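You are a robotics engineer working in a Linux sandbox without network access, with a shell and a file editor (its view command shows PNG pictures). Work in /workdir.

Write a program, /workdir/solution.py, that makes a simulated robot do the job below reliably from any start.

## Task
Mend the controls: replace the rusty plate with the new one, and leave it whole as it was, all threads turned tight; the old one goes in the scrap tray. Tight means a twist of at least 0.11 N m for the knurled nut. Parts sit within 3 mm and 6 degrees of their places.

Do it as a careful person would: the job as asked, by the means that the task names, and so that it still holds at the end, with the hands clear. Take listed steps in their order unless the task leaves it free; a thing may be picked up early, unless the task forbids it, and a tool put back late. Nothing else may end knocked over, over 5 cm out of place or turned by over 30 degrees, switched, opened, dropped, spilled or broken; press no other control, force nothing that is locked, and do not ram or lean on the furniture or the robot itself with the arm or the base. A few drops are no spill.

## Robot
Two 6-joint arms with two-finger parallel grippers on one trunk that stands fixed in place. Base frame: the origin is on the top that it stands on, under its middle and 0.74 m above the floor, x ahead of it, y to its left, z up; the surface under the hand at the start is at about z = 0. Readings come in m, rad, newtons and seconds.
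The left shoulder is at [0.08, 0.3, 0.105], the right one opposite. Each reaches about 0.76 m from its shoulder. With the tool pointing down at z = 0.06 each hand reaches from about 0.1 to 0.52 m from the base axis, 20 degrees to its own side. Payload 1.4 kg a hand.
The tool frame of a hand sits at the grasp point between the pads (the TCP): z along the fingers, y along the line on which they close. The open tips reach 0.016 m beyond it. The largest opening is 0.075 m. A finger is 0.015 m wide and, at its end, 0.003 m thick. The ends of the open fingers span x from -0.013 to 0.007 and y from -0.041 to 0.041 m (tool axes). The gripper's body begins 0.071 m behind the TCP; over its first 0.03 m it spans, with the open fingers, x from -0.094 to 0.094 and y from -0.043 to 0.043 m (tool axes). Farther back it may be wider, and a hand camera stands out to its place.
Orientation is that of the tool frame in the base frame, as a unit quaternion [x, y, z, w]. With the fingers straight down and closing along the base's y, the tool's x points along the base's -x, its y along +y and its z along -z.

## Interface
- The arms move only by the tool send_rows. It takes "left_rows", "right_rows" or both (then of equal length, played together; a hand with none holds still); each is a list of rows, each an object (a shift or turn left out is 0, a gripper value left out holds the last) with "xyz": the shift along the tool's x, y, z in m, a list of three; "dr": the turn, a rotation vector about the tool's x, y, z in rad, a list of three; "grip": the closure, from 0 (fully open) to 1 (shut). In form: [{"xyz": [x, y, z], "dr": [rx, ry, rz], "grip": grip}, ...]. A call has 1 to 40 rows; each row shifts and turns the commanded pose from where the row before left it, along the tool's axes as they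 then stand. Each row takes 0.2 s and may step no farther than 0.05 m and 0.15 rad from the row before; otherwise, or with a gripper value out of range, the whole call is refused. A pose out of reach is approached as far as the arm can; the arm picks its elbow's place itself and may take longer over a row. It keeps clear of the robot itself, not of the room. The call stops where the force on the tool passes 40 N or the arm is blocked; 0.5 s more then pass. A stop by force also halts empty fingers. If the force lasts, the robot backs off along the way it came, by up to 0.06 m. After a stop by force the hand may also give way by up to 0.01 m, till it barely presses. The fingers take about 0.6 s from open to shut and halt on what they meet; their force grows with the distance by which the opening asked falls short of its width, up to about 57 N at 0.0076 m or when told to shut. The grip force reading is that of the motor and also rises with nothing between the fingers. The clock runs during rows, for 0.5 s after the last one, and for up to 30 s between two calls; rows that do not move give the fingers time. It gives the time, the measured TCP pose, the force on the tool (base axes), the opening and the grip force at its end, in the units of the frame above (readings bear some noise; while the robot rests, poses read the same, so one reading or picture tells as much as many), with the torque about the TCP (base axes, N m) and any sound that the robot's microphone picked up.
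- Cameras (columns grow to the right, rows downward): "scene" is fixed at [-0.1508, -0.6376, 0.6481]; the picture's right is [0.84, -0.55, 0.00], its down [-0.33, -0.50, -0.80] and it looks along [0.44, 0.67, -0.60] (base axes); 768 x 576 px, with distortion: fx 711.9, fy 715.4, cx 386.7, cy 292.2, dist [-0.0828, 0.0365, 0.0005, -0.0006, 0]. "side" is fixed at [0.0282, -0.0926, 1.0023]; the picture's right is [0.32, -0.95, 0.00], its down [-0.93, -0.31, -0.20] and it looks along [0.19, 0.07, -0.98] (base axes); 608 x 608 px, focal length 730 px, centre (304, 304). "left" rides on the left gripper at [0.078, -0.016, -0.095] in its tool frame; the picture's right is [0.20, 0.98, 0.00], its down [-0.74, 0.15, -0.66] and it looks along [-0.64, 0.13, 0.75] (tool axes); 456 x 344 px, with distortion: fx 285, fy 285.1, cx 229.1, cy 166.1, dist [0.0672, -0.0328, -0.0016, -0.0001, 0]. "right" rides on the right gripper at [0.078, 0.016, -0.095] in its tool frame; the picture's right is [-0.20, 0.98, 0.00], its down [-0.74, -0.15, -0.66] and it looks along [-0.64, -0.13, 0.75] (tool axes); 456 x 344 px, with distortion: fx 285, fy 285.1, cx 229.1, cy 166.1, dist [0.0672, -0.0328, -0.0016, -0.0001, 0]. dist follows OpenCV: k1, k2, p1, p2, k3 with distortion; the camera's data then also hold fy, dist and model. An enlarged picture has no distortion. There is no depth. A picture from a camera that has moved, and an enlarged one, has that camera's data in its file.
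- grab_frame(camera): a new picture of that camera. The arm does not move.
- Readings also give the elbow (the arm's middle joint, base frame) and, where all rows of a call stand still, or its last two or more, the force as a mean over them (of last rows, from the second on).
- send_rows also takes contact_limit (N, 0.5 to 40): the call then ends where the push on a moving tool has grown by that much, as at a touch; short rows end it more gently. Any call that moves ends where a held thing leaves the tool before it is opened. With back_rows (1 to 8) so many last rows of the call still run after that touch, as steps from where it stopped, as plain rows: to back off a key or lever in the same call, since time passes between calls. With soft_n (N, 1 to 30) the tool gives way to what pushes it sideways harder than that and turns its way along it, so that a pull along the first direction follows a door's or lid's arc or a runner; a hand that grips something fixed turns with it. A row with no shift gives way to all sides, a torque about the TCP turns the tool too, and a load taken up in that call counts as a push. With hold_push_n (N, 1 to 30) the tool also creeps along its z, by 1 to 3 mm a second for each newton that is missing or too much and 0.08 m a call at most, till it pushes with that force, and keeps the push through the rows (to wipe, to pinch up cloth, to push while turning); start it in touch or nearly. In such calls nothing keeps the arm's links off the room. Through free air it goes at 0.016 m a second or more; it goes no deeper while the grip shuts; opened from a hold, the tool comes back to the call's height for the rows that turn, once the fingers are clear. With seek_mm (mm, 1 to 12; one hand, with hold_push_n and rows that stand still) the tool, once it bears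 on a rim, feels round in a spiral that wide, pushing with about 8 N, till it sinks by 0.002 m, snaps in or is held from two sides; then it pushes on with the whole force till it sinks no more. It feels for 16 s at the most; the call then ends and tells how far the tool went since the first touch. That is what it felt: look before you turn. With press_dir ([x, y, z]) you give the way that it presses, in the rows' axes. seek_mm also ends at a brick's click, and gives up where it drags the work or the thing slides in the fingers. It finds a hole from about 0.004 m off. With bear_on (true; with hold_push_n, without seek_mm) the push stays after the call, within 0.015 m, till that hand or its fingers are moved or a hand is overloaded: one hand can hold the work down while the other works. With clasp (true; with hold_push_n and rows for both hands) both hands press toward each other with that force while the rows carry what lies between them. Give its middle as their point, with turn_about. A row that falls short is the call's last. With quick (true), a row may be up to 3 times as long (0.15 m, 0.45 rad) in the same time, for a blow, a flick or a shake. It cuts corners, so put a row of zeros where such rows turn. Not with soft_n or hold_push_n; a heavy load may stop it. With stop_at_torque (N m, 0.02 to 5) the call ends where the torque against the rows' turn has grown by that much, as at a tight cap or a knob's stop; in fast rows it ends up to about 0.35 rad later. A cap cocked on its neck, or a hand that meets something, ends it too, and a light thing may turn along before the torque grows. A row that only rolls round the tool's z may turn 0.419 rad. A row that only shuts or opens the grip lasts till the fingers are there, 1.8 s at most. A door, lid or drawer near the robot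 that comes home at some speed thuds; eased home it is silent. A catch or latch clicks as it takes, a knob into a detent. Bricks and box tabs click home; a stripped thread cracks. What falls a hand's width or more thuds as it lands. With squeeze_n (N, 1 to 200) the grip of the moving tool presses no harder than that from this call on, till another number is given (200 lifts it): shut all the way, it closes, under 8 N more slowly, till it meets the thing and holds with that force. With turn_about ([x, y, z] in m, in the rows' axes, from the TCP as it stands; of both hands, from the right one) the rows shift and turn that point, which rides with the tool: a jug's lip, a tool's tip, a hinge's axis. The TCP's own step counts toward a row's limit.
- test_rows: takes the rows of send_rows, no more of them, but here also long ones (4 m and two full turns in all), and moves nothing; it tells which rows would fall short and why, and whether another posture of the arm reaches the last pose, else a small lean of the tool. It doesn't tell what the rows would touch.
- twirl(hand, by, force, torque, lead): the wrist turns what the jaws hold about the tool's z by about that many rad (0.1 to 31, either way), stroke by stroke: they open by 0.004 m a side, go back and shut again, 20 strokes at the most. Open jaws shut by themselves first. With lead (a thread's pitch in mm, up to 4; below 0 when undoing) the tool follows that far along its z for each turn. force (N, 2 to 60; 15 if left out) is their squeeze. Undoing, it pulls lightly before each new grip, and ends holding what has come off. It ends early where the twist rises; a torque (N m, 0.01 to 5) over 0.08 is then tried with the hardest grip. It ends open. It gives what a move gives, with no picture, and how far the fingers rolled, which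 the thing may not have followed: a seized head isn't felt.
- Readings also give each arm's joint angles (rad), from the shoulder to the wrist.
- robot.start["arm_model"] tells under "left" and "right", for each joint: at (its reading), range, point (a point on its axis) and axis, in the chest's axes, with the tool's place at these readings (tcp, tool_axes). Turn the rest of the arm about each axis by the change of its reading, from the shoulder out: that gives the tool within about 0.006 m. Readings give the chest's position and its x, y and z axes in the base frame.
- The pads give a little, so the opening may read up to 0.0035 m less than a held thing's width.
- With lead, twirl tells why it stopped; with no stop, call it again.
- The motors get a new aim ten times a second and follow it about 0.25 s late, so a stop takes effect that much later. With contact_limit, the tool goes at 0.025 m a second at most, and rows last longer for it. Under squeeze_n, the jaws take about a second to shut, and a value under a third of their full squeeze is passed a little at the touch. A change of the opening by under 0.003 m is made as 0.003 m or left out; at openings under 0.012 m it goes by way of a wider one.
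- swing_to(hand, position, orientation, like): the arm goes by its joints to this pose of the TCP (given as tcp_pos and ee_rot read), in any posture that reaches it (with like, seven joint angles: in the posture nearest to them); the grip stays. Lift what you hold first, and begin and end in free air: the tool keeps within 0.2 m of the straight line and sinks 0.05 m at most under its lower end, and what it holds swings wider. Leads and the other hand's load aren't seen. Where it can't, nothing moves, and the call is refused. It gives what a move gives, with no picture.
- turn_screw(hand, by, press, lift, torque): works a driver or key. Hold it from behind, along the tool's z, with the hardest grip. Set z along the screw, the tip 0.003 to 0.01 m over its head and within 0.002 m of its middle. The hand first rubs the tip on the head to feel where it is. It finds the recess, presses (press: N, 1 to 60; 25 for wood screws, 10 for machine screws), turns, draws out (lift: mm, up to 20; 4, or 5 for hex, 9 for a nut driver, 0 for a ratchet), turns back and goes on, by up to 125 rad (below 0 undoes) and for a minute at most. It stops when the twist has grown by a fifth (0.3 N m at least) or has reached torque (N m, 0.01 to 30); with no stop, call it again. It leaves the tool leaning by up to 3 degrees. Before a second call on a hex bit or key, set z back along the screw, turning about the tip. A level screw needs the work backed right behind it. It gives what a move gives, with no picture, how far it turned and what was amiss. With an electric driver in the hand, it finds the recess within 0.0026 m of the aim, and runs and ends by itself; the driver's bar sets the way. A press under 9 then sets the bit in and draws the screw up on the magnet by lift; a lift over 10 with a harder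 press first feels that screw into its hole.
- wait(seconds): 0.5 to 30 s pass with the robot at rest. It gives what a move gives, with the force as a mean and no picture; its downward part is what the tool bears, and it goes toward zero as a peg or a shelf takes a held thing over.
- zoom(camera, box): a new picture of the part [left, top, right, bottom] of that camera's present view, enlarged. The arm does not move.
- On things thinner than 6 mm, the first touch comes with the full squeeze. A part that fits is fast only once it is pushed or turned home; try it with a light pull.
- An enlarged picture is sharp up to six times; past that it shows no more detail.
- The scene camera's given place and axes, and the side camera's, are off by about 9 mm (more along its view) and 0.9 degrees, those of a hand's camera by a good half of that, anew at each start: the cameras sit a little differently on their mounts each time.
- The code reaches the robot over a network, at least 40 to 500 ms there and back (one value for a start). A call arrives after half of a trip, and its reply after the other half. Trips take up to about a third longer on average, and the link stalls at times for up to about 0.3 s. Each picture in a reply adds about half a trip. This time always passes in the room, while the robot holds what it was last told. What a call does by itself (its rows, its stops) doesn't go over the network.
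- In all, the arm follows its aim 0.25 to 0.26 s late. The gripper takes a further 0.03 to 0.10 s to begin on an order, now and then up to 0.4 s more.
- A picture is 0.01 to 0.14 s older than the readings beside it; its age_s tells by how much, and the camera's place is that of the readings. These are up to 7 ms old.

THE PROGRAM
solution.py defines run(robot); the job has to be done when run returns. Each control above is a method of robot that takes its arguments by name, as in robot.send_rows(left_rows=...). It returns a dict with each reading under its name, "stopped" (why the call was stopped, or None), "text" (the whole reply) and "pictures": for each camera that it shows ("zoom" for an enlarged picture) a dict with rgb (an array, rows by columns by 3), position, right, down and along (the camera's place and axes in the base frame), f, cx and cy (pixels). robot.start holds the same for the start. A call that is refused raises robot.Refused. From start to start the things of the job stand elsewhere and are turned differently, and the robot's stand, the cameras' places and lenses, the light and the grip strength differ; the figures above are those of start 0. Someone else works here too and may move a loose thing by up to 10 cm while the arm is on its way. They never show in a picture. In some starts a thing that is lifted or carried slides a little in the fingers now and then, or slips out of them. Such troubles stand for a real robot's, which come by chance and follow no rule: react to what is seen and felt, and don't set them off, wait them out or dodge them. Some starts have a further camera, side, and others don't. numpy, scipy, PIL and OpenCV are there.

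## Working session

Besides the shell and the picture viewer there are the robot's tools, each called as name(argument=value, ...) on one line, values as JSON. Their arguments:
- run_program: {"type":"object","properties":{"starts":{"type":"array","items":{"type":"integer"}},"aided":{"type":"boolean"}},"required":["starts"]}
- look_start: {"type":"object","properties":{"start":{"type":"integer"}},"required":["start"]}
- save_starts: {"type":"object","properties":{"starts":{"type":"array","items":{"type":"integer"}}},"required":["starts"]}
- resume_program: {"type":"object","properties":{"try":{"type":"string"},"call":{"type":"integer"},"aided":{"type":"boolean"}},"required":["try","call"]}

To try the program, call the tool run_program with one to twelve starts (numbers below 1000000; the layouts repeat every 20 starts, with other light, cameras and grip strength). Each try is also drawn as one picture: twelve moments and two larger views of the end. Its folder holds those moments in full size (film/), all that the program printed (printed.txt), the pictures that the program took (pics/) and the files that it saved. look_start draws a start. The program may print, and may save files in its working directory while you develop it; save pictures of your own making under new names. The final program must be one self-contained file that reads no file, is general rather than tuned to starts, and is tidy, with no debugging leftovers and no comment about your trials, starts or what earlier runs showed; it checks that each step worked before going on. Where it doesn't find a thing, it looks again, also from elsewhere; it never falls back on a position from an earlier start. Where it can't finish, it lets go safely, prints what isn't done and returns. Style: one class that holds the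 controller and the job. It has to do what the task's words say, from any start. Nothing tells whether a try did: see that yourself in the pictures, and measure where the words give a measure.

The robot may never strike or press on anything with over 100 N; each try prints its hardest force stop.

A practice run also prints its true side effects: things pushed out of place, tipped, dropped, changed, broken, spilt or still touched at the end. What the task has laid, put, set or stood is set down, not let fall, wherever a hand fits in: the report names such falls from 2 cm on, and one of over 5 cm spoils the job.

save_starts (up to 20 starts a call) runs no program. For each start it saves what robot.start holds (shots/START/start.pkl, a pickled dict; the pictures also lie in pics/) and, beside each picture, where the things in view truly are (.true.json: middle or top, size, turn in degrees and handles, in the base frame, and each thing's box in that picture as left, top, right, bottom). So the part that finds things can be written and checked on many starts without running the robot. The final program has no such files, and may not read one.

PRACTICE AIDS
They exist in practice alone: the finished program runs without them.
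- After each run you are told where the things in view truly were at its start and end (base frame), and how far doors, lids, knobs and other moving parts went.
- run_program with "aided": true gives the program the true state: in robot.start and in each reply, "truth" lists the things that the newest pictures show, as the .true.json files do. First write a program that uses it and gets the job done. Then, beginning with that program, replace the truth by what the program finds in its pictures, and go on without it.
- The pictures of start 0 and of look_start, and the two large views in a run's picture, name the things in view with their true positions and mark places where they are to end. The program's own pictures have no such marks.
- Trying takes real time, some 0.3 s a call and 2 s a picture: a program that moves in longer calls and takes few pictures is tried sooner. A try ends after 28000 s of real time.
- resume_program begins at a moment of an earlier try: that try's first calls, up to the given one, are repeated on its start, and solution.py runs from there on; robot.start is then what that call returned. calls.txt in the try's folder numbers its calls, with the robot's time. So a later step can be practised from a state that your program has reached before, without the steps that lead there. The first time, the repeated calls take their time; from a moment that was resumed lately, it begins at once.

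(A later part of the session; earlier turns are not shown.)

```bash
cd /workdir && cat core.py
```

```text
class Unfinished(Exception):
    """A step could not be done."""


class Slipped(Exception):
    """The held thing has left the fingers."""


class Mender:
    """Controls both arms and does the job."""

    def __init__(self, robot):
        self.robot = robot
        self.state = dict(robot.start)
        self.model = robot.start["arm_model"]
        self.aim = {hand: self.reading(hand) for hand in SIDE}
        self.trim = {hand: np.zeros(6) for hand in SIDE}
        self.lens = {hand: make_view(robot.start["pictures"][hand]) for hand in SIDE}
        self.mount = {hand: inverse(self.reading(hand)) @ self.lens[hand].camera for hand in SIDE}
        self.white = dict.fromkeys(SIDE)
        # What the readings get wrong: six joint angles, then a shift and a turn of the arm's foot.
        spread = np.r_[np.radians([1, 1.5, 1.5, 4, 3, 3]), 0.02, 0.02, 0.006, np.radians([0.6, 0.6, 0.6])]
        self.errors = {hand: np.zeros(12) for hand in SIDE}
        self.doubt = {hand: np.diag(spread ** 2) for hand in SIDE}
        self.slack = {hand: np.eye(4) for hand in SIDE}
        self.sightings = dict.fromkeys(SIDE, 0)
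        self.hand = None
        self.held = None
        self.jig = None
        self.knobs = [make_part("knob", post, True) for post in range(3)]
        self.nuts = [make_part("nut", post, True) for post in range(3)]
        self.rusty, self.new, self.tray = make_part("rusty plate", 1, True), make_part("new plate", 1), make_part("tray")
        self.friction = [0.0] * 3
        self.snaps = 0
        self.laid, self.seen_in_tray = False, 0

    # ------------------------------------------------------------ where the working hand is

    def reading(self, hand=None):
        hand = hand or self.hand
        return pose(self.state[hand + "_tcp_pos"], Rotation.from_quat(self.state[hand + "_ee_rot"]).as_matrix())

    def angles(self):
        return np.array(self.state[self.hand + "_joint angles"])[JOINTS]

    def width(self):
        return self.state[self.hand + "_width"]

    def push(self):
        """How hard the tool presses down, in N; below 0 it pulls."""
        return self.state[self.hand + "_contact_force"][2]

    def chain(self, angles):
        """The TCP pose at these joint angles, and how it moves with each joint."""
        model = self.model[self.hand]
        frame, pivots, axes = pose(self.robot.start["chest position"]), [], []
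        for joint, angle in zip(JOINTS, angles):
            point, axis = np.array(model["point"][joint]), np.array(model["axis"][joint])
            axis = axis / np.linalg.norm(axis)
            pivots.append(apply(frame, point))
            axes.append(frame[:3, :3] @ axis)
            frame = frame @ pose(point, axis * (angle - model["at"][joint])) @ pose(-point)
        frame = frame @ pose(model["tcp"], Rotation.from_matrix(np.transpose(model["tool_axes"])).as_matrix())
        return frame, np.c_[np.cross(axes, frame[:3, 3] - pivots), axes].T

    def modelled(self, angles):
        errors = self.errors[self.hand]
        frame, jacobian = self.chain(angles + errors[:6])
        return self.slack[self.hand] @ pose(errors[6:9], errors[9:]) @ frame, jacobian

    def tool(self):
        """The best estimate of where the tool truly is."""
        angles = self.angles()
        return self.modelled(angles)[0] @ inverse(self.chain(angles)[0]) @ self.reading()

    def learn(self, found):
        """Update the arm's errors from the jig's pose in a picture (a Kalman step).

        What the lasting errors do not explain is put down to play in the joints, and kept as slack.
        """
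        hand = self.hand
        seen = self.jig @ inverse(found.frame) @ inverse(self.mount[hand])
        spin = np.kron(np.eye(2), self.jig[:3, :3])
        carry = lever(seen[:3, 3] - self.jig[:3, 3]) @ spin
        blur = carry @ np.linalg.inv(found.information / 4 + 100 * np.eye(6)) @ carry.T
        play = np.diag(np.r_[[0.7 * MM] * 3, np.radians([0.25] * 3)] ** 2)
        doubt = self.doubt[hand] + np.diag(np.r_[[1e-4] * 6, 2e-4, 2e-4, 5e-5, 0, 0, 4e-4] ** 2)
        before = self.errors[hand].copy()
        self.slack[hand] = np.eye(4)
        for _ in range(3):
            frame = self.tool()
            jacobian = np.c_[self.modelled(self.angles())[1], lever(frame[:3, 3])]
            gain = doubt @ jacobian.T @ np.linalg.inv(jacobian @ doubt @ jacobian.T + play + blur)
            self.errors[hand] = before + gain @ (gap(frame, seen) + jacobian @ (self.errors[hand] - before))
        self.doubt[hand] = (np.eye(12) - gain @ jacobian) @ doubt
        frame = self.tool()
        rest = play @ np.linalg.solve(play + blur, gap(frame, seen))
        self.slack[hand] = pose(frame[:3, 3] + rest[:3], rest[3:]) @ pose(-frame[:3, 3])
        self.sightings[hand] += 1

    def solve(self, target, angles=None):
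        """Joint angles for a true tool pose, and what remains; at a joint's end the tool leans."""
        low, high = np.array(self.model[self.hand]["range"])[JOINTS].T + [[0.015], [-0.015]]
        weights = np.r_[1, 1, 1, 0.02, 0.02, 0.02]
        angles = self.angles() if angles is None else angles
        for _ in range(40):
            frame, jacobian = self.modelled(angles)
            miss = gap(frame, target)
            free = np.ones(6, bool)
            for _ in range(2):
                step = np.zeros(6)
                step[free] = np.linalg.lstsq(weights[:, None] * jacobian[:, free], weights * miss, rcond=None)[0]
                free &= ~(((angles >= high) & (step > 0)) | ((angles <= low) & (step < 0)))
            if np.abs(step).max() < 2e-5:
                break
            angles = np.clip(angles + step * min(1, 0.3 / np.abs(step).max()), low, high)
        return angles, miss

    def reaches(self, target, lean=0.005):
        """Whether the arm gets to a pose, with the fingers and the camera clear of its own foot."""
        angles, miss = self.solve(target, self.solve(self.facing(target[:3, 3]))[0])
        tip, camera = apply(self.chain(angles)[0], [(0, 0, 0), (0.094, 0, -0.09)]) - (*self.shoulder(), 0)
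        cramped = np.hypot(*tip[:2]) < 0.125 or (np.hypot(*camera[:2]) < 0.075 and camera[2] < 0.18)
        return np.linalg.norm(miss[:3]) < MM and np.linalg.norm(miss[3:]) < lean and not cramped

    def shoulder(self):
        return np.array([SHOULDER[0], SHOULDER[1] * SIDE[self.hand]])

    def facing(self, point, turn=0.0):
        """The tool pointing down at a point, turned from the way in which the arm reaches farthest."""
        away = np.asarray(point[:2]) - self.shoulder()
        return pointing_down(point, np.arctan2(away[1], away[0]) + turn)

    def turn_of(self, frame):
        return wrap(heading(frame) - heading(self.facing(frame[:3, 3])))

    # ------------------------------------------------------------ moving

    def call(self, control, **arguments):
        reply = getattr(self.robot, control)(**arguments)
        self.state.update({key: value for key, value in reply.items() if key != "pictures"})
        self.snaps += "snap" in reply["text"]
        return reply

    def send(self, rows, **options):
        """Play some rows; tells whether they ran to their end."""
        reply = self.call("send_rows", **{self.hand + "_rows": rows}, **options)
        cut_short = reply["stopped"] or "out of reach" in reply["text"]
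        if cut_short:
            self.aim[self.hand], self.trim[self.hand] = self.reading(), np.zeros(6)
        if self.held and not self.holding(self.held):
            self.let_go()
            raise Slipped
        return not cut_short

    def holding(self, part):
        return part.widths[0] < self.width() < part.widths[1]

    def leave(self):
        """Take the held part to be loose from now on, about where the fingers had it."""
        if self.held:
            self.held.frame, self.held = self.tool() @ self.held.grip, None

    def let_go(self):
        """Lower what the fingers may still have till it rests on something, and open them."""
        depth = self.foot_height() + 0.01 if self.held and self.width() > MM else 0
        self.aim[self.hand], self.trim[self.hand] = self.reading(), np.zeros(6)
        self.leave()
        if depth:
            self.move(raised(self.tool(), -depth), step=0.004, contact_limit=8)
        self.open_to(min(self.width() + 0.015, OPEN))

    def foot_height(self):
        return (self.tool() @ self.held.grip)[2, 3]

    def rows_through(self, targets, step, turn_step):
        """Rows that go on from the last aim in straight lines through true tool poses, each with the aim after it."""
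        start, trim, angles = self.aim[self.hand], self.trim[self.hand], self.angles()
        anchor = inverse(self.chain(angles)[0]) @ self.reading()
        for target in targets:
            angles = self.solve(target, angles)[0]
            end = self.chain(angles)[0] @ anchor
            end = pose(end[:3, 3] + trim[:3], trim[3:]) @ pose(rotation=end[:3, :3])
            shift, turn = np.split(twist(inverse(start) @ end), 2)
            count = int(max(1, np.ceil(np.linalg.norm(shift) / step), np.ceil(np.linalg.norm(turn) / turn_step)))
            for index in range(count):
                axes = pose(rotation=turn * index / count)[:3, :3]
                yield ({"xyz": (axes.T @ shift / count).tolist(), "dr": (turn / count).tolist()},
                       start @ pose(shift * (index + 1) / count, turn * (index + 1) / count))
            start = end

    def move(self, *targets, step=0.025, turn_step=0.13, opening=None, **options):
        """Go through some poses, setting the fingers first if asked; tells whether nothing cut that short."""
        rows = [] if opening is None else [({"grip": 1 - opening / OPEN}, self.aim[self.hand])]
        rows += self.rows_through(targets, step, turn_step)
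        for first in range(0, len(rows), 40):
            batch, aims = zip(*rows[first:first + 40])
            self.aim[self.hand] = aims[-1]
            if not self.send(list(batch), **options):
                return False
        return True

    def near(self, target, across, height, angle=0.02):
        rest = gap(self.tool(), target)
        return np.linalg.norm(rest[:2]) < across and abs(rest[2]) < height and np.linalg.norm(rest[3:]) < angle

    def settle(self, target, across=MM, height=MM, angle=0.02, tries=6):
        """Nudge the soft arm till its readings put the tool on the target, or as near as it reaches, or it bears on something."""
        target = self.modelled(self.solve(target)[0])[0]
        for _ in range(tries):
            if self.near(target, across, height, angle) or self.push() > 8:
                return
            self.trim[self.hand] = np.clip(gap(self.reading(), self.aim[self.hand]), -TRIM, TRIM)
            self.move(target)

    def route(self, target, height=CLEAR):
        """The poses on the way to a target, at a height that clears the work."""
        start, end = (raised(frame, max(0, height - frame[2, 3])) for frame in (self.tool(), target))
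        stops = [start] if self.tool()[2, 3] < height else []
        if abs(self.turn_of(end) - self.turn_of(start)) > 1.5:
            stops.append(self.facing((start[:3, 3] + end[:3, 3]) / 2, (self.turn_of(start) + self.turn_of(end)) / 2))
        return stops + [end] + ([target] if target[2, 3] < height else [])

    def travel(self, target, height=CLEAR):
        """Go to a pose by its route; of the trim only that against sag is kept."""
        self.trim[self.hand] = np.clip(self.trim[self.hand], 0, (0, 0, 0.01, 0, 0, 0))
        return self.move(*self.route(target, height))

    def keeps_clear(self, target):
        """Ask the robot whether the arm stays off its own body on the route to a pose, and a little beyond it."""
        inward = np.r_[self.shoulder() - target[:2, 3], 0]
        beyond = pose(8 * MM * (inward / np.linalg.norm(inward) - (0, 0, 1))) @ target
        rows = [row for row, _ in self.rows_through(self.route(target) + [beyond], 1, 2)]
        return "body" not in self.robot.test_rows(**{self.hand + "_rows": rows})["text"]

    def rest(self):
        self.travel(pointing_down((0.24, 0.37 * SIDE[self.hand], 0.14), 0), 0.12)

    def use(self, hand):
        """Make a hand the working one, with the other out of its way."""
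        if hand != self.hand and self.hand:
            self.rest()
        self.hand = hand
        if self.jig is not None and self.sightings[hand] < 3:
            self.calibrate_arm()

    def use_nearer(self, point):
        self.use("left" if point[1] > 0 else "right")

    def open_to(self, width):
        self.leave()
        self.send([{"grip": 1 - width / OPEN}])

    # ------------------------------------------------------------ looking

    def look(self, point=None, span=None, past_load=True):
        """A picture from the hand; with a point, enlarged to span m around it."""
        hand = self.hand
        to_camera = inverse(self.mount[hand])
        if point is None:
            picture = self.robot.grab_frame(camera=hand)["pictures"][hand]
        else:
            lens, seen = self.lens[hand], apply(to_camera @ inverse(self.tool()), point)
            half = np.clip(span / 2 * lens.focal / seen[2], 38, lens.size[0] / 2) * lens.size / lens.size[0]
            middle = np.clip(project(lens, seen), half, lens.size - half)
            box = [int(round(value)) for value in np.r_[middle - half, middle + half]]
            picture = self.robot.zoom(camera=hand, box=box)["pictures"]["zoom"]
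        view = make_view(picture, self.white[hand])
        if point is None and self.white[hand] is None:
            self.white[hand] = view.white
        view.camera = self.tool() @ self.mount[hand]
        for shape in gripper(self.width()):
            paint(view, view.hidden, shape, to_camera, 1.2 * MM)
        if self.held and past_load:
            paint(view, view.hidden, self.held.shape, to_camera @ self.held.grip, 3 * MM)
        return view

    def calibrate_camera(self):
        """Find how the camera sits on its mount from where the open fingertips show."""
        hand = self.hand
        for attempt in range(4):
            self.open_to(OPEN)
            self.travel(pointing_down((0.28 - 0.03 * attempt, (0.32 + 0.03 * attempt) * SIDE[hand], 0.14), 0))
            self.look()
            view, width = self.look(apply(self.tool(), (0, 0, 8 * MM)), 0.125), self.width()
            view.hidden[:] = 0

            def outlines(frame, step, clip):
                groups = visible_outlines(view, fingertips(width), frame, step, clip)
                ends = [apply(inverse(frame), points)[:, 2] > MM for _, points, _ in groups]
                return [(name, points[end], normals[end]) for (name, points, normals), end in zip(groups, ends)
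                        if end.any()]

            nominal = inverse(self.mount[hand])
            shifts = grid(12 * MM, 0.8 * MM, np.arange(-18, 19, 3) * MM)
            found = fit(view, best_of(*sweep(view, [nominal], outlines, shifts, 1.5)), outlines,
                        [0.02] * 3 + [0.006] * 3, (6, 4, 3, 2, 2), nominal, 2)
            self.note("tips", view, found, outlines)
            if found.share > 0.85 and found.count > 120:
                self.mount[hand] = inverse(found.frame)
                return
        raise Unfinished(f"the {hand} camera does not show the fingertips")

    def jig_solids(self):
        """The jig with what is on it now, the highest things first."""
        solids = []
        for y, knob, nut in zip(POSTS, self.knobs, self.nuts):
            solids.append(placed(KNOB, pose((0, y, KNOB_SEAT))) if knob.fitted else placed(SHAFT, pose((0, y, 0))))
            solids.append(placed(NUT, pose((0, y, NUT_SEAT)), not knob.fitted) if nut.fitted
                          else placed(BUSH, pose((0, y, 0))))
        if self.rusty.fitted or self.new.fitted:
            solids.append(placed(PLATE, pose((0, 0, PLATE_SEAT)), False))
        solids += [placed(POT, pose((0, y, 0))) for y in POSTS]
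        return solids + [JIG_WIRING, JIG_BLOCK, JIG_BASE]

    def fit_jig(self, view, expected, span):
        """The jig's fit in a view, sought within span m of where it is expected; None if not there."""
        outlines = outlines_of(view, self.jig_solids())
        if span:
            frames = [expected @ upright((0, 0, 0), yaw) for yaw in np.radians([-8, -4, 0, 4, 8])]
            start = best_of(*sweep(view, frames, outlines, grid(span, 3 * MM) @ expected[:3, :3].T))
            found = fit(view, start, outlines, [0.02] * 3 + [0.1] * 3, (12, 10, 8, 6, 4, 3, 2, 2))
        else:
            found = fit(view, expected, outlines, [3 * MM] * 3 + [0.008] * 3, (7, 5, 3, 2, 2))
        self.note("jig", view, found, outlines)
        return found if found.share > 0.75 and found.count > 50 else None

    def sight(self):
        """Measure the tool's pose against the jig."""
        view = self.look()
        expected = inverse(view.camera) @ self.jig
        for span in (0, 0.015) if self.sightings[self.hand] else (0.045,):
            found = self.fit_jig(view, expected, span)
            if found:
                self.learn(found)
                return True
        return False

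    def note(self, *details):
        pass

    def over_jig(self, place, yaw=0.0):
        """A pose from which the hand's camera has the jig in plain view."""
        return pointing_down(apply(upright((place[0], place[1], 0.135), yaw), (-0.02, 0, 0)), yaw)

    def jig_patches(self, view):
        near_tray = cv2.dilate(coloured(view, "tray").astype(np.uint8), np.ones((9, 9))) > 0
        found = patches(view, coloured(view, "jig") & ~near_tray, 35 * MM)
        return [patch for patch in found if patch.area > 6e-4 and 0.1 < patch.middle[0] < 0.42]

    def find_jig(self):
        """Survey the table, then look closely at what may be the jig."""
        for hand, x, y, yaw in (("left", 0.26, 0.24, 1.5), ("right", 0.26, 0.24, 1.5), ("left", 0.2, 0.16, 1.2),
                                ("right", 0.2, 0.16, 1.2), ("left", 0.31, 0.2, 1.8), ("right", 0.31, 0.2, 1.8)):
            if self.held and hand != self.hand:
                continue
            self.use(hand)
            self.travel(pointing_down((x, y * SIDE[hand], 0.15), -yaw * SIDE[hand]))
            for patch in self.jig_patches(self.look())[:2]:
                if patch.middle[1] * SIDE[hand] > -0.04 and self.examine_jig(patch.middle):
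                    return
        raise Unfinished("the jig was not found")

    def examine_jig(self, place):
        for _ in range(3):
            self.travel(self.over_jig(place))
            view = self.look()
            seen = self.jig_patches(view)
            if not seen:
                return False
            place = seen[0].middle
            expected = inverse(view.camera) @ upright((*place, 0), seen[0].yaw)
            found = self.fit_jig(view, expected, 0.03) if seen[0].length > 0.14 else None
            if found:
                world = view.camera @ found.frame
                self.jig = upright((world[0, 3], world[1, 3], 0), heading(world))
                self.learn(found)
                return True
        return False

    def calibrate_arm(self):
        """See the jig from several postures, which tells the errors of the arm's readings."""
        side = SIDE[self.hand]
        for y, yaw, height in ((0.03, 0, 0.135), (0.05, -0.7, 0.12), (0.06, -1.4, 0.11), (0.02, -0.8, 0.105)):
            target = self.over_jig(apply(self.jig, (0, y * side, 0)), heading(self.jig) + yaw * side)
            self.travel(raised(target, height - target[2, 3]))
            self.sight()
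        if self.sightings[self.hand] < 3:
            raise Unfinished(f"the {self.hand} camera does not show the jig")

    def hover(self, target):
        """Go to a pose over the jig, given as a function, and make sure that the jig is still there."""
        self.travel(target())
        if not self.sight():
            self.travel(self.over_jig(self.jig[:3, 3]))
            if not self.sight():
                self.find_jig()
            self.travel(target())
            self.sight()

    def approach(self, target, above=25 * MM):
        """Come down to a pose at the jig, given as a function, and check it in pictures."""
        self.hover(lambda: raised(target(), above))
        self.settle(raised(target(), above), 2 * MM, 3 * MM)
        self.move(target(), step=0.008)
        self.sight()
        self.settle(target())

    def on_jig(self, post, height):
        return apply(self.jig, (0, POSTS[post], height))

    def seat(self, part):
        """The pose that a part has when it is fitted."""
        height = {"knob": KNOB_SEAT, "nut": NUT_SEAT}.get(part.kind, PLATE_SEAT)
        return upright(self.on_jig(part.post, height), heading(self.jig))
```

```bash
cd /workdir && cat geo.py
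```

```text
"""Replace the rusty control plate: knobs and nuts off, plates swapped, nuts and knobs on again."""
from contextlib import suppress
from itertools import product
from types import SimpleNamespace

import cv2
import numpy as np
from scipy.spatial import ConvexHull
from scipy.spatial.transform import Rotation

MM = 0.001
SIDE = {"left": 1, "right": -1}
OTHER = {"left": "right", "right": "left"}
JOINTS = [0, 1, 3, 4, 5, 6]      # the readings that belong to joints which move
SHOULDER = (0.06, 0.3)           # the upright axis of the left arm
ROLL = 1.95                      # how far the tool turns either way from facing away from the shoulder
TURNS = np.array([0, 1, -1, 2, -2, 3, -3, 4, -4, 5, -5]) * ROLL / 5
LEANS = np.linspace(-0.76, 0.76, 39)
TRIM = np.r_[[20 * MM] * 3, [0.12] * 3]    # how far a command may lead the soft arm to bring it home
OPEN = 75 * MM
TIP = 16 * MM                    # from the TCP to the ends of the fingers

# The jig's frame lies on the table under the middle post, with y along the row of posts.
POSTS = (48 * MM, 0.0, -48 * MM)
PLATE_SEAT = 42 * MM
NUT_SEAT = 44 * MM
KNOB_SEAT = 52 * MM
BUSH_TOP = 51 * MM
SHAFT_TOP = 63 * MM
TRAY_FLOOR = 4 * MM
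PITCH = 0.75 * MM
THREAD = 4.7 * MM                # how far a nut rises from its seat till it is free
TIGHT = 0.14                     # N m, with a margin for what the motors misjudge
CELL = 1.5 * MM                  # the grid on which pictures are searched
CLEAR = 95 * MM                  # a TCP height at which fingers and their load pass over the jig


# ---------------------------------------------------------------- poses

def pose(position=(0, 0, 0), rotation=(0, 0, 0)):
    """A 4x4 pose from a position and a rotation vector or matrix."""
    result = np.eye(4)
    rotation = np.asarray(rotation, float)
    result[:3, :3] = rotation if rotation.ndim == 2 else cv2.Rodrigues(rotation)[0]
    result[:3, 3] = position
    return result


def inverse(frame):
    return pose(-frame[:3, :3].T @ frame[:3, 3], frame[:3, :3].T)


def apply(frame, points):
    return np.asarray(points, float) @ frame[:3, :3].T + frame[:3, 3]


def twist(frame):
    """Position and rotation vector of a pose, as six numbers."""
    return np.r_[frame[:3, 3], Rotation.from_matrix(frame[:3, :3]).as_rotvec()]


def gap(start, end):
    """Shift and turn from one pose to another, in the axes that both are given in."""
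    turn = Rotation.from_matrix(end[:3, :3] @ start[:3, :3].T).as_rotvec()
    return np.r_[end[:3, 3] - start[:3, 3], turn]


def lever(arm):
    """Takes a small shift and turn at one point to those at another, which lies arm away."""
    result = np.eye(6)
    result[:3, 3:] = np.cross(np.eye(3), arm).T
    return result


def heading(frame):
    """Turn about the vertical, read from the y axis, for an upright thing or a lowered tool."""
    return float(np.arctan2(-frame[0, 1], frame[1, 1]))


def tilt(frame):
    return float(np.arccos(np.clip(frame[2, 2], -1, 1)))


def upright(position, yaw=0.0):
    return pose(position, (0, 0, yaw))


def pointing_down(position, yaw):
    return upright(position, yaw) @ pose(rotation=(0, np.pi, 0))


def leaning(frame, lean):
    """The tool, turned from a pose about its y axis, with the lowest point of its fingertips at that pose's origin."""
    lowest = (np.interp(lean, (-0.3, 0, 0.3), (6.6 * MM, 0, -4.1 * MM)), 0, TIP)
    return frame @ pose(rotation=(0, lean, 0)) @ inverse(pose(lowest))


def raised(frame, height):
    return pose((0, 0, height)) @ frame


def wrap(angle, period=2 * np.pi):
    return (angle + period / 2) % period - period / 2


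# ---------------------------------------------------------------- shapes
# A solid is the convex hull of its vertices, grown by a radius. Its channel names the picture
# channel that is higher inside its outline than outside; without one it only hides other solids.

def solid(vertices, channel=None, radius=0.0):
    return SimpleNamespace(vertices=np.asarray(vertices, float), channel=channel, radius=radius)


def block(size_x, size_y, foot, top, channel=None, radius=0.0):
    x, y = size_x / 2 - radius, size_y / 2 - radius
    corners = [(i * x, j * y, z) for i in (-1, 1) for j in (-1, 1) for z in (foot + radius, top - radius)]
    return solid(corners, channel, radius)


def turned(profile, channel=None, centres=((0, 0),)):
    """A round solid from (radius, height) pairs in mm; with more centres, the hull of all."""
    angle = np.linspace(0, 2 * np.pi, 32, endpoint=False)
    rings = [np.c_[x + r * np.cos(angle), y + r * np.sin(angle), np.full(32, z)]
             for x, y in centres for r, z in profile]
    return solid(np.concatenate(rings) * MM, channel)


def placed(shape, frame, tracked=True):
    return solid(apply(frame, shape.vertices), shape.channel if tracked else None, shape.radius)


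def fingertips(width):
    tip = np.array([(6.6, 2.95, 14.9), (6.6, 2, 16), (-4.1, 2.95, 16), (6.2, -0.1, 15.4), (-4.1, -0.1, 15.4),
                    (6.5, -0.1, -2), (-20.1, -0.1, -2), (6.5, 6.05, -2)]) * MM
    return [solid((tip + (0, width / 2, 0)) * (1, side, 1), "dark") for side in (-1, 1)]


def gripper(width):
    root = np.array([(x, y, z) for z, near, far, thick in ((-1, 7, -20, 6.5), (-68, 16, -60, 24))
                     for x in (near, far) for y in (0, thick)]) * MM
    roots = [solid((root + (0, width / 2, 0)) * (1, side, 1)) for side in (-1, 1)]
    return fingertips(width) + roots + [block(44 * MM, 90 * MM, -100 * MM, -71 * MM)]


def hand_points(width, opening):
    """Points on the fingers, from an opening down to a width, and a little ahead of the gripper's body."""
    levels = np.array([16, 12, 7, 2, -4, -12, -22, -33, -45, -56])
    near, far, thick = (np.interp(levels, (-56, -45, -2, 16), sizes)
                        for sizes in ((15, 13, 7, 6.6), (-94, -60, -20, -4.1), (24, 19, 6, 3)))
    x, y = np.linspace(near, far, 12), np.linspace(width / 2 / MM + 2, opening / 2 / MM + thick, 3)
    fingers = np.stack(np.broadcast_arrays(x[:, None], np.r_[y, -y][None], levels), -1).reshape(-1, 3)
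    body = list(product(np.linspace(-94, 94, 25), np.linspace(-43, 43, 11), [-62]))
    return np.r_[fingers, body] * MM


def relief(solids):
    """A function that gives the height of some solids, or of the table, under each of some points."""
    hulls = [(ConvexHull(shape.vertices[:, :2]).equations, shape.radius + 1.5 * MM,
              shape.vertices[:, 2].max() + shape.radius) for shape in solids]
    return lambda points: np.max([top * ((points[:, :2] @ sides[:, :2].T + sides[:, 2]).max(1) < margin)
                                  for sides, margin, top in hulls], 0)


JIG_BASE = block(90.2 * MM, 200 * MM, 1.6 * MM, 13 * MM, "dark", 1.4 * MM)
JIG_BLOCK = block(63.6 * MM, 159.5 * MM, 13 * MM, 26.2 * MM, "warm", 0.5 * MM)
JIG_WIRING = placed(block(16 * MM, 116 * MM, 28 * MM, 40 * MM), pose((21 * MM, 0, 0)))
POT = turned([(12, 26), (12, 42)])
BUSH = turned([(4.7, 44), (4.7, 51)], "brass")
SHAFT = turned([(3, 51), (3, 62), (2, 63)])
PLATE = turned([(16.7, 0), (16.7, 2)], "any", [(0, -63), (0, 63)])
NUT = turned([(7.9, 0), (7.9, 6)], "brass")
KNOB = turned([(9.2, 0), (9.2, 14.5), (8.5, 16.3), (6.5, 17.8), (3.5, 18.7), (0.5, 19)], "black")
BORE = turned([(3, 0)], "dark")
TRAY = turned([(6, 0), (11, 28)], "red", list(product((-39, 39), (-94, 94))))
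TRAY_WALLS = [placed(block(size_x * MM, size_y * MM, 0, 28 * MM), pose((side * x * MM, side * y * MM, 0)))
              for size_x, size_y, x, y in ((8, 210, 46, 0), (100, 8, 0, 101)) for side in (-1, 1)]


def holes(part, frame):
    """What shows of a part's holes, given its pose in the camera; of a plate's, near rims above and far ones below."""
    eye = inverse(frame)[:3, 3]
    if "plate" in part.kind:
        ring = turned([(5.3, 0)]).vertices[:, :2]
        return [solid(np.c_[ring + (0, y), 2 * MM * (ring @ (eye[:2] - (0, y)) > 0)], "any") for y in POSTS]
    return [BORE] if part.kind == "knob" and eye[2] < -0.25 * np.linalg.norm(eye) else []


# How each kind of part is taken, in mm and N: the openings at which it is held, the opening to come down with,
# how far the tips go past its middle, by how much they may be stopped short of that, and the squeeze.
# Round parts also have the tilts, in degrees, at which they come to rest.
KINDS = {"knob": dict(shape=KNOB, widths=(16.5, 20.5), opening=38, depth=8, give=6, squeeze=45, tilts=(0, 90, 141, 180)),
         "nut": dict(shape=NUT, widths=(13, 16.7), opening=30, depth=3, give=2, squeeze=35, tilts=(0, 45, 90)),
         "new plate": dict(shape=PLATE, widths=(29, 36), opening=52, depth=6, give=5.5, squeeze=35),
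         "rusty plate": dict(shape=PLATE, widths=(29, 36), opening=52, depth=6, give=5.5, squeeze=35),
         "tray": dict(shape=TRAY)}


def make_part(kind, post=None, fitted=False):
    """A part is fitted to the jig, or held with a grip, or loose at a frame, which is a guess unless it was seen.

    The spin of a round part is how far it is turned in that frame or grip from the way in which it was fitted.
    """
    part = SimpleNamespace(kind=kind, post=post, fitted=fitted, frame=None, seen=False, missed=False,
                           grip=None, spin=0.0, **KINDS[kind])
    for name in KINDS[kind].keys() & {"widths", "opening", "depth", "give"}:
        setattr(part, name, np.multiply(KINDS[kind][name], MM))
    part.size = np.ptp(part.shape.vertices, axis=0)
    part.middle = part.size * (0, 0, 0.5)
    part.round = "tilts" in KINDS[kind]
    return part


def flipped(part, frame):
    """The pose of a part that is turned over about its middle."""
    return frame @ pose(part.middle, (0, np.pi, 0)) @ pose(-part.middle)


def resting_poses(part):
    """The ways in which a round part can lie, each with its middle at the origin."""
    return [upright((0, 0, 0), np.radians(azimuth)) @ pose(rotation=(0, np.radians(angle), 0)) @ pose(-part.middle)
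            for angle in part.tilts for azimuth in (range(0, 360, 10) if angle % 180 else [0])]


# ---------------------------------------------------------------- pictures

def table_colour(colour):
    """The colour that most of a picture has, dark things left out."""
    pixels = colour[::4, ::4].reshape(-1, 3) + 1
    pixels = pixels[pixels.mean(1) > 0.5 * np.percentile(pixels.mean(1), 70)]
    common = np.median(pixels, 0)
    for _ in range(4):
        ratio = np.log(pixels / common)
        odd = np.ptp(ratio, axis=1) + np.abs(ratio.mean(1)) / 5
        common = np.median(pixels[odd <= np.median(odd)], 0)
    return common


def make_view(picture, white=None):
    """An undistorted picture with the colour channels in which outlines are sought; the grey table serves as white."""
    rgb, focal = picture["rgb"], picture["f"]
    centre = np.array([picture["cx"], picture["cy"]]) - 0.5
    if "dist" in picture:
        ideal = np.array([[focal, 0, centre[0]], [0, focal, centre[1]], [0, 0, 1]])
        actual = ideal.copy()
        actual[1, 1] = picture["fy"]
        maps = cv2.initUndistortRectifyMap(actual, np.array(picture["dist"], float), None, ideal,
                                           rgb.shape[1::-1], cv2.CV_32FC1)
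        rgb = cv2.remap(rgb, *maps, cv2.INTER_CUBIC, borderMode=cv2.BORDER_REPLICATE)
    colour = rgb.astype(np.float32)
    if white is None:
        white = table_colour(colour)
    red, green, blue = np.moveaxis(colour / white, 2, 0)
    third = (red + green + blue) / 3 + 0.05
    channels = {"light": np.log(third), "warm": (red - blue) / third,
                "brass": (green - blue) / third, "red": (red - green) / third}
    channels["dark"] = -channels["light"]
    channels["cool"] = -channels["warm"]
    channels["pale"] = -channels["red"]
    channels["black"] = channels["dark"] / 2 + channels["cool"]
    channels["any"] = np.dstack([channels["light"], channels["warm"], channels["red"]])
    axes = np.stack([picture["right"], picture["down"], picture["along"]], 1)
    return SimpleNamespace(rgb=rgb, colour=colour, focal=focal, centre=centre, white=white, channels=channels,
                           size=np.array(rgb.shape[1::-1]), hidden=np.zeros(rgb.shape[:2], np.uint8),
                           camera=pose(picture["position"], Rotation.from_matrix(axes).as_matrix()))


def project(view, points):
    return points[..., :2] / points[..., 2:] * view.focal + view.centre


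def inside(view, pixels, margin=4):
    return ((pixels > margin) & (pixels < view.size - 1 - margin)).all(-1)


def sample(image, pixels):
    flat = pixels.reshape(-1, *pixels.shape[-2:]).astype(np.float32)
    values = cv2.remap(image, flat[..., 0], flat[..., 1], cv2.INTER_LINEAR, borderMode=cv2.BORDER_REPLICATE)
    return values.reshape(pixels.shape[:-1] + image.shape[2:])


def paint(view, mask, shape, frame, margin):
    """Mark the pixels that a solid covers, given its pose in the camera, and a margin in m."""
    points = apply(frame, shape.vertices)
    if points[:, 2].max() < 0.01:
        return
    points[:, 2] = np.maximum(points[:, 2], 0.004)
    pixels = np.clip(project(view, points), -8000, 8000).astype(np.float32)
    hull = cv2.convexHull(pixels).round().astype(np.int32)
    border = (margin + shape.radius) * view.focal / max(points[:, 2].max(), 0.1)
    cv2.fillConvexPoly(mask, hull, 1)
    cv2.polylines(mask, [hull], True, 1, int(2 * border + 1))


def outline(view, shape, frame, step):
    """Points along a solid's outline, in the camera's frame, and their outward normals in the picture."""
    points = apply(frame, shape.vertices)
    if points[:, 2].min() < 0.01:
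        return np.zeros((0, 3)), np.zeros((0, 2))
    pixels = project(view, points)
    first = cv2.convexHull(pixels.astype(np.float32), returnPoints=False)[:, 0]
    second = np.roll(first, -1)
    sides = pixels[second] - pixels[first]
    lengths = np.linalg.norm(sides, axis=1)
    run = np.r_[0, np.cumsum(lengths)]
    stations = np.arange(step / 2, run[-1], step)
    side = np.searchsorted(run, stations) - 1
    share = ((stations - run[side]) / lengths[side])[:, None]
    start, end = points[first[side]], points[second[side]]
    share = share * start[:, 2:] / (share * start[:, 2:] + (1 - share) * end[:, 2:])
    found = start + share * (end - start)
    normals = np.c_[sides[side, 1], -sides[side, 0]] / lengths[side, None]
    outward = np.c_[normals, -(normals * found[:, :2]).sum(1) / found[:, 2]]
    return found + shape.radius * outward / np.linalg.norm(outward, axis=1)[:, None], normals


def visible_outlines(view, solids, frame, step, clip=True):
    """(channel, points, normals) of each tracked solid, where no solid before it in the list hides it."""
    mask = view.hidden.copy() if clip else np.zeros_like(view.hidden)
    result = []
    for shape in solids:
        if shape.channel:
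            points, normals = outline(view, shape, frame, step)
            pixels = project(view, points)
            shown = inside(view, pixels)
            keep = shown.copy() if clip else np.ones(len(points), bool)
            columns, rows = pixels[shown].round().astype(int).T
            keep[shown] = mask[rows, columns] == 0
            if keep.any():
                result.append((shape.channel, points[keep], normals[keep]))
        paint(view, mask, shape, frame, 0.8 * MM)
    return result


def find_edges(view, channel, pixels, normals, reach):
    """How far outward from each pixel the channel falls most steeply, and a weight for that edge."""
    steps = np.arange(-reach - 3.5, reach + 3.51, 0.5)
    lines = pixels[:, None] + steps[None, :, None] * normals[:, None]
    along = np.c_[-normals[:, 1], normals[:, 0]][:, None]
    taps = np.arange(-6, 7, dtype=np.float32)
    kernel = -taps * np.exp(-taps ** 2 / 8)

    def fall_of(image):
        profile = sum(sample(image, lines + k * along) for k in (-1.5, 0, 1.5)) / 3
        return cv2.filter2D(profile, -1, kernel[None] / kernel[:6].sum())[:, 4:-4]

    steps, row = steps[4:-4], np.arange(len(pixels))
    fall = fall_of(view.channels[channel])
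    if channel == "any":
        fall = np.linalg.norm(fall, axis=2)
    best = np.argmax((fall * np.exp(-0.5 * (steps / reach) ** 2))[:, 1:-1], 1) + 1
    strength = fall[row, best]
    # The channels are ratios, which shift a blurred edge; the plain colours place it truly.
    colours = fall_of(view.colour)
    fall = (colours * colours[row, best][:, None]).sum(2)
    for _ in range(3):
        climb = (fall[row, best + 1] > fall[row, best]) * 1 - (fall[row, best - 1] > fall[row, best])
        best = np.clip(best + climb, 1, len(steps) - 2)
    before, peak, after = fall[row, best - 1], fall[row, best], fall[row, best + 1]
    offset = np.clip(0.5 * (before - after) / np.minimum(before - 2 * peak + after, -1e-9), -1, 1)
    weight = np.clip((strength - 0.05) / 0.15, 0, 1) * (peak >= np.maximum(before, after))
    return steps[best] + 0.5 * offset, weight


def sweep(view, frames, outlines, shifts, blur=2.0, least=0.0):
    """Shift each of a thing's poses in the camera to where it suits best; gives the scores and the new poses.

    Each outline point in view counts with the contrast across it, less the least that is expected.
    """
    smooth, scores, shifted = {}, [], []
    clear = (view.hidden == 0).astype(np.float32)
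    for frame in frames:
        score, count = np.zeros(len(shifts)), 1
        for channel, points, normals in outlines(frame, 4 * blur, False):
            if channel not in smooth:
                smooth[channel] = cv2.GaussianBlur(view.channels[channel], (0, 0), blur)
            pixels = project(view, points[None] + shifts[:, None])
            fall = (sample(smooth[channel], pixels - 2 * blur * normals)
                    - sample(smooth[channel], pixels + 2 * blur * normals))
            if channel == "any":
                fall = np.linalg.norm(fall, axis=2)
            score += ((np.clip(fall, -0.3, 0.5) - least) * inside(view, pixels) * sample(clear, pixels)).sum(1)
            count += len(points)
        scores.append(score.max() / count)
        shifted.append(pose(shifts[score.argmax()]) @ frame)
    return np.array(scores), shifted


def best_of(scores, frames):
    return frames[int(np.argmax(scores))]


def grid(span, step, heights=(0.0,)):
    line = np.arange(-span, span + step / 2, step)
    return np.stack(np.meshgrid(line, line, heights), -1).reshape(-1, 3)


def fit(view, frame, outlines, spread, reaches, prior=None, step=4.0):
    """Refine a thing's pose in the camera till its outlines lie on the picture's edges.

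    spread gives how far the pose may stray from the prior: three shifts and three turns in the
    thing's own frame. The result tells the share of outline points that found their edge, their
    number, and the information that they hold about those six values.
    """
    prior = frame if prior is None else prior
    stiffness = np.diag(1 / np.square(spread))
    for reach in reaches:
        groups = outlines(frame, step, True)
        if not groups:
            return SimpleNamespace(frame=frame, share=0.0, count=0, information=np.zeros((6, 6)))
        edges = [find_edges(view, channel, project(view, points), normals, reach)
                 for channel, points, normals in groups]
        offsets, weights = (np.concatenate(part) for part in zip(*edges))
        points, normals = (np.concatenate(part) for part in list(zip(*groups))[1:])
        rough = max(1.0, 0.25 * MM * view.focal / np.median(points[:, 2]))
        pull = np.c_[normals, -(normals * points[:, :2]).sum(1) / points[:, 2]] * view.focal / points[:, 2:]
        pull = pull @ frame[:3, :3]
        jacobian = np.c_[pull, np.cross(apply(inverse(frame), points), pull)]
        strayed = twist(inverse(prior) @ frame)
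        change = np.zeros(6)
        for round_ in range(6):
            scale = max(0.6 * rough, reach / 3 * 0.7 ** round_)
            robust = weights / (1 + ((offsets - jacobian @ change) / scale) ** 2) ** 2 / rough ** 2
            information = jacobian.T @ (robust[:, None] * jacobian)
            change = np.linalg.solve(information + stiffness, jacobian.T @ (robust * offsets) - stiffness @ strayed)
        good = (np.abs(offsets - jacobian @ change) < 1.2 * rough) & (weights > 0.3)
        frame = frame @ pose(change[:3], change[3:])
    return SimpleNamespace(frame=frame, share=good.mean(), count=int(good.sum()), information=information)


def outlines_of(view, solids):
    return lambda frame, step, clip: visible_outlines(view, solids, frame, step, clip)


def outlines_for(view, part, lying=np.eye(4)):
    """The outlines of a part, which has the pose lying in the frame that they are asked for."""
    return lambda frame, step, clip: visible_outlines(view, holes(part, frame @ lying) + [part.shape],
                                                      frame @ lying, step, clip)


def patches(view, mask, height):
    """Patches of a pixel mask as rectangles on the level plane at a height, the largest first."""
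    mask = cv2.morphologyEx((mask & (view.hidden == 0)).astype(np.uint8), cv2.MORPH_OPEN, np.ones((2, 2)))
    mask = cv2.morphologyEx(mask, cv2.MORPH_CLOSE, np.ones((5, 5)))
    result = []
    for contour in cv2.findContours(mask, cv2.RETR_EXTERNAL, cv2.CHAIN_APPROX_NONE)[0]:
        pixels = contour[:, 0]
        rays = np.c_[(pixels - view.centre) / view.focal, np.ones(len(pixels))] @ view.camera[:3, :3].T
        if len(pixels) < 12 or rays[:, 2].max() > -0.15:
            continue
        eye = view.camera[:3, 3]
        flat = (eye + rays * ((height - eye[2]) / rays[:, 2:]))[:, :2].astype(np.float32)
        middle, sides, angle = cv2.minAreaRect(flat)
        yaw = np.radians(angle) + (np.pi / 2 if sides[0] > sides[1] else 0)
        result.append(SimpleNamespace(middle=np.array(middle), length=max(sides), yaw=wrap(yaw, np.pi),
                                      area=cv2.contourArea(flat)))
    return sorted(result, key=lambda patch: -patch.area)


def coloured(view, kind):
    """The pixels whose colour, against that of the table, is that of the jig's block or of the tray."""
    light, warm, brass, red = (cv2.GaussianBlur(view.channels[name], (0, 0), 1.0)
                               for name in ("light", "warm", "brass", "red"))
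    if kind == "jig":
        return (warm > 0.25) & (red > 0.15) & (red < 0.8) & (red > 0.9 * brass) & (light < 0.1)
    return (red > 0.6) & (brass < 0.2 * red)


def is_rusty(view, frame):
    """Whether the plate at a pose in the camera is of the colour of rust."""
    pixels = project(view, apply(frame, list(product(np.arange(-12, 13, 4) * MM, np.arange(-68, 69, 4) * MM, [2 * MM]))))
    shown = inside(view, pixels) & (sample(view.hidden, pixels[None])[0] == 0)
    return np.median(sample(view.channels["red"], pixels[None])[0][shown]) > 0.19


def from_above(view, channel, height):
    """A channel laid out on the level plane at a height: the grid's points, its values, and where they show."""
    eye, along = view.camera[:3, 3], view.camera[:3, 2]
    points = (eye + along * (height - eye[2]) / along[2] + grid(120 * CELL, CELL)).reshape(241, 241, 3)
    seen = apply(inverse(view.camera), points)
    pixels = project(view, seen)
    shown = inside(view, pixels) & (seen[..., 2] > 0.02) & (sample(view.hidden, pixels) == 0)
    values = sample(cv2.GaussianBlur(view.channels[channel], (0, 0), 0.8), pixels)
    return points, values, cv2.erode(shown.astype(np.float32), np.ones((3, 3)))


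def round_guesses(view, part):
    """Where a view has spots of a round part's size and colour: their strengths, and points on their rays."""
    points, values, shown = from_above(view, part.shape.channel, part.middle[2])
    radius = part.size[0] / 2 / CELL
    core, fine = (cv2.GaussianBlur(values * shown, (0, 0), share * radius)
                  / (cv2.GaussianBlur(shown, (0, 0), share * radius) + 1e-6) for share in (0.5, 0.3))
    steps = [np.round(2 * radius * np.array([np.cos(angle), np.sin(angle)])).astype(int)
             for angle in np.linspace(0, 2 * np.pi, 12, endpoint=False)]
    falls = np.sort([np.clip(core - np.roll(fine, step, (0, 1)), -0.2, 0.5) * np.roll(shown, step, (0, 1))
                     for step in steps], 0)
    score = cv2.GaussianBlur((falls[:7].mean(0) + falls.mean(0)) / 2 * shown, (0, 0), 1.5)
    peaks = (score == cv2.dilate(score, np.ones((9, 9)))) & (score > 0.1)
    return score[peaks], points[peaks]


def plate_guesses(view):
    """Level poses at which the edges in a view run as those of a plate would, the best first."""
    places, fields = [], []
    for height in np.array([2, 12, 22, 32, 45, 64]) * MM:
        points, values, shown = from_above(view, "any", height)
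        field = (((cv2.Scharr(values, -1, 1, 0) + 1j * cv2.Scharr(values, -1, 0, 1)) / 32) ** 2).sum(2)
        places.append(points.reshape(-1, 3) - (0, 0, 2 * MM))
        fields.append(np.fft.fft2(field / (np.abs(field) + 0.04 ** 2) * shown, (320, 320)))
    cells = np.fft.fftfreq(320, 1 / 320) * CELL
    guesses = []
    for yaw, narrowed in product(np.radians(np.arange(0, 180, 5)), (1, 0.75)):
        local = (cells[None] + 1j * cells[:, None]) * np.exp(-1j * yaw)
        local = local.real / narrowed + 1j * local.imag
        rims = [(local - 1j * np.clip(local.imag, -63 * MM, 63 * MM), 16.7 * MM)]
        rims += [(local - 1j * y, 5.3 * MM) for y in POSTS]
        pattern = np.zeros((320, 320), complex)
        for arm, radius in rims:
            near = np.abs(np.abs(arm) - radius) < 3 * CELL
            pattern[near] += np.exp(2j * (np.angle(arm[near]) + yaw) - 0.5 * ((np.abs(arm[near]) - radius) / CELL) ** 2)
        spectrum = np.fft.fft2(pattern).conj() / np.abs(pattern).sum()
        for points, field in zip(places, fields):
            score = np.fft.ifft2(field * spectrum).real[:241, :241].ravel()
            guesses.append((score.max(), upright(points[score.argmax()], yaw)))
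    kept = []
    for _, frame in sorted(guesses, key=lambda guess: -guess[0]):
        if all(np.linalg.norm(frame[:3, 3] - other[:3, 3]) > 0.025 or abs(frame[:3, 1] @ other[:3, 0]) > 0.3
               for other in kept):
            kept.append(frame)
    return kept[:8]
```

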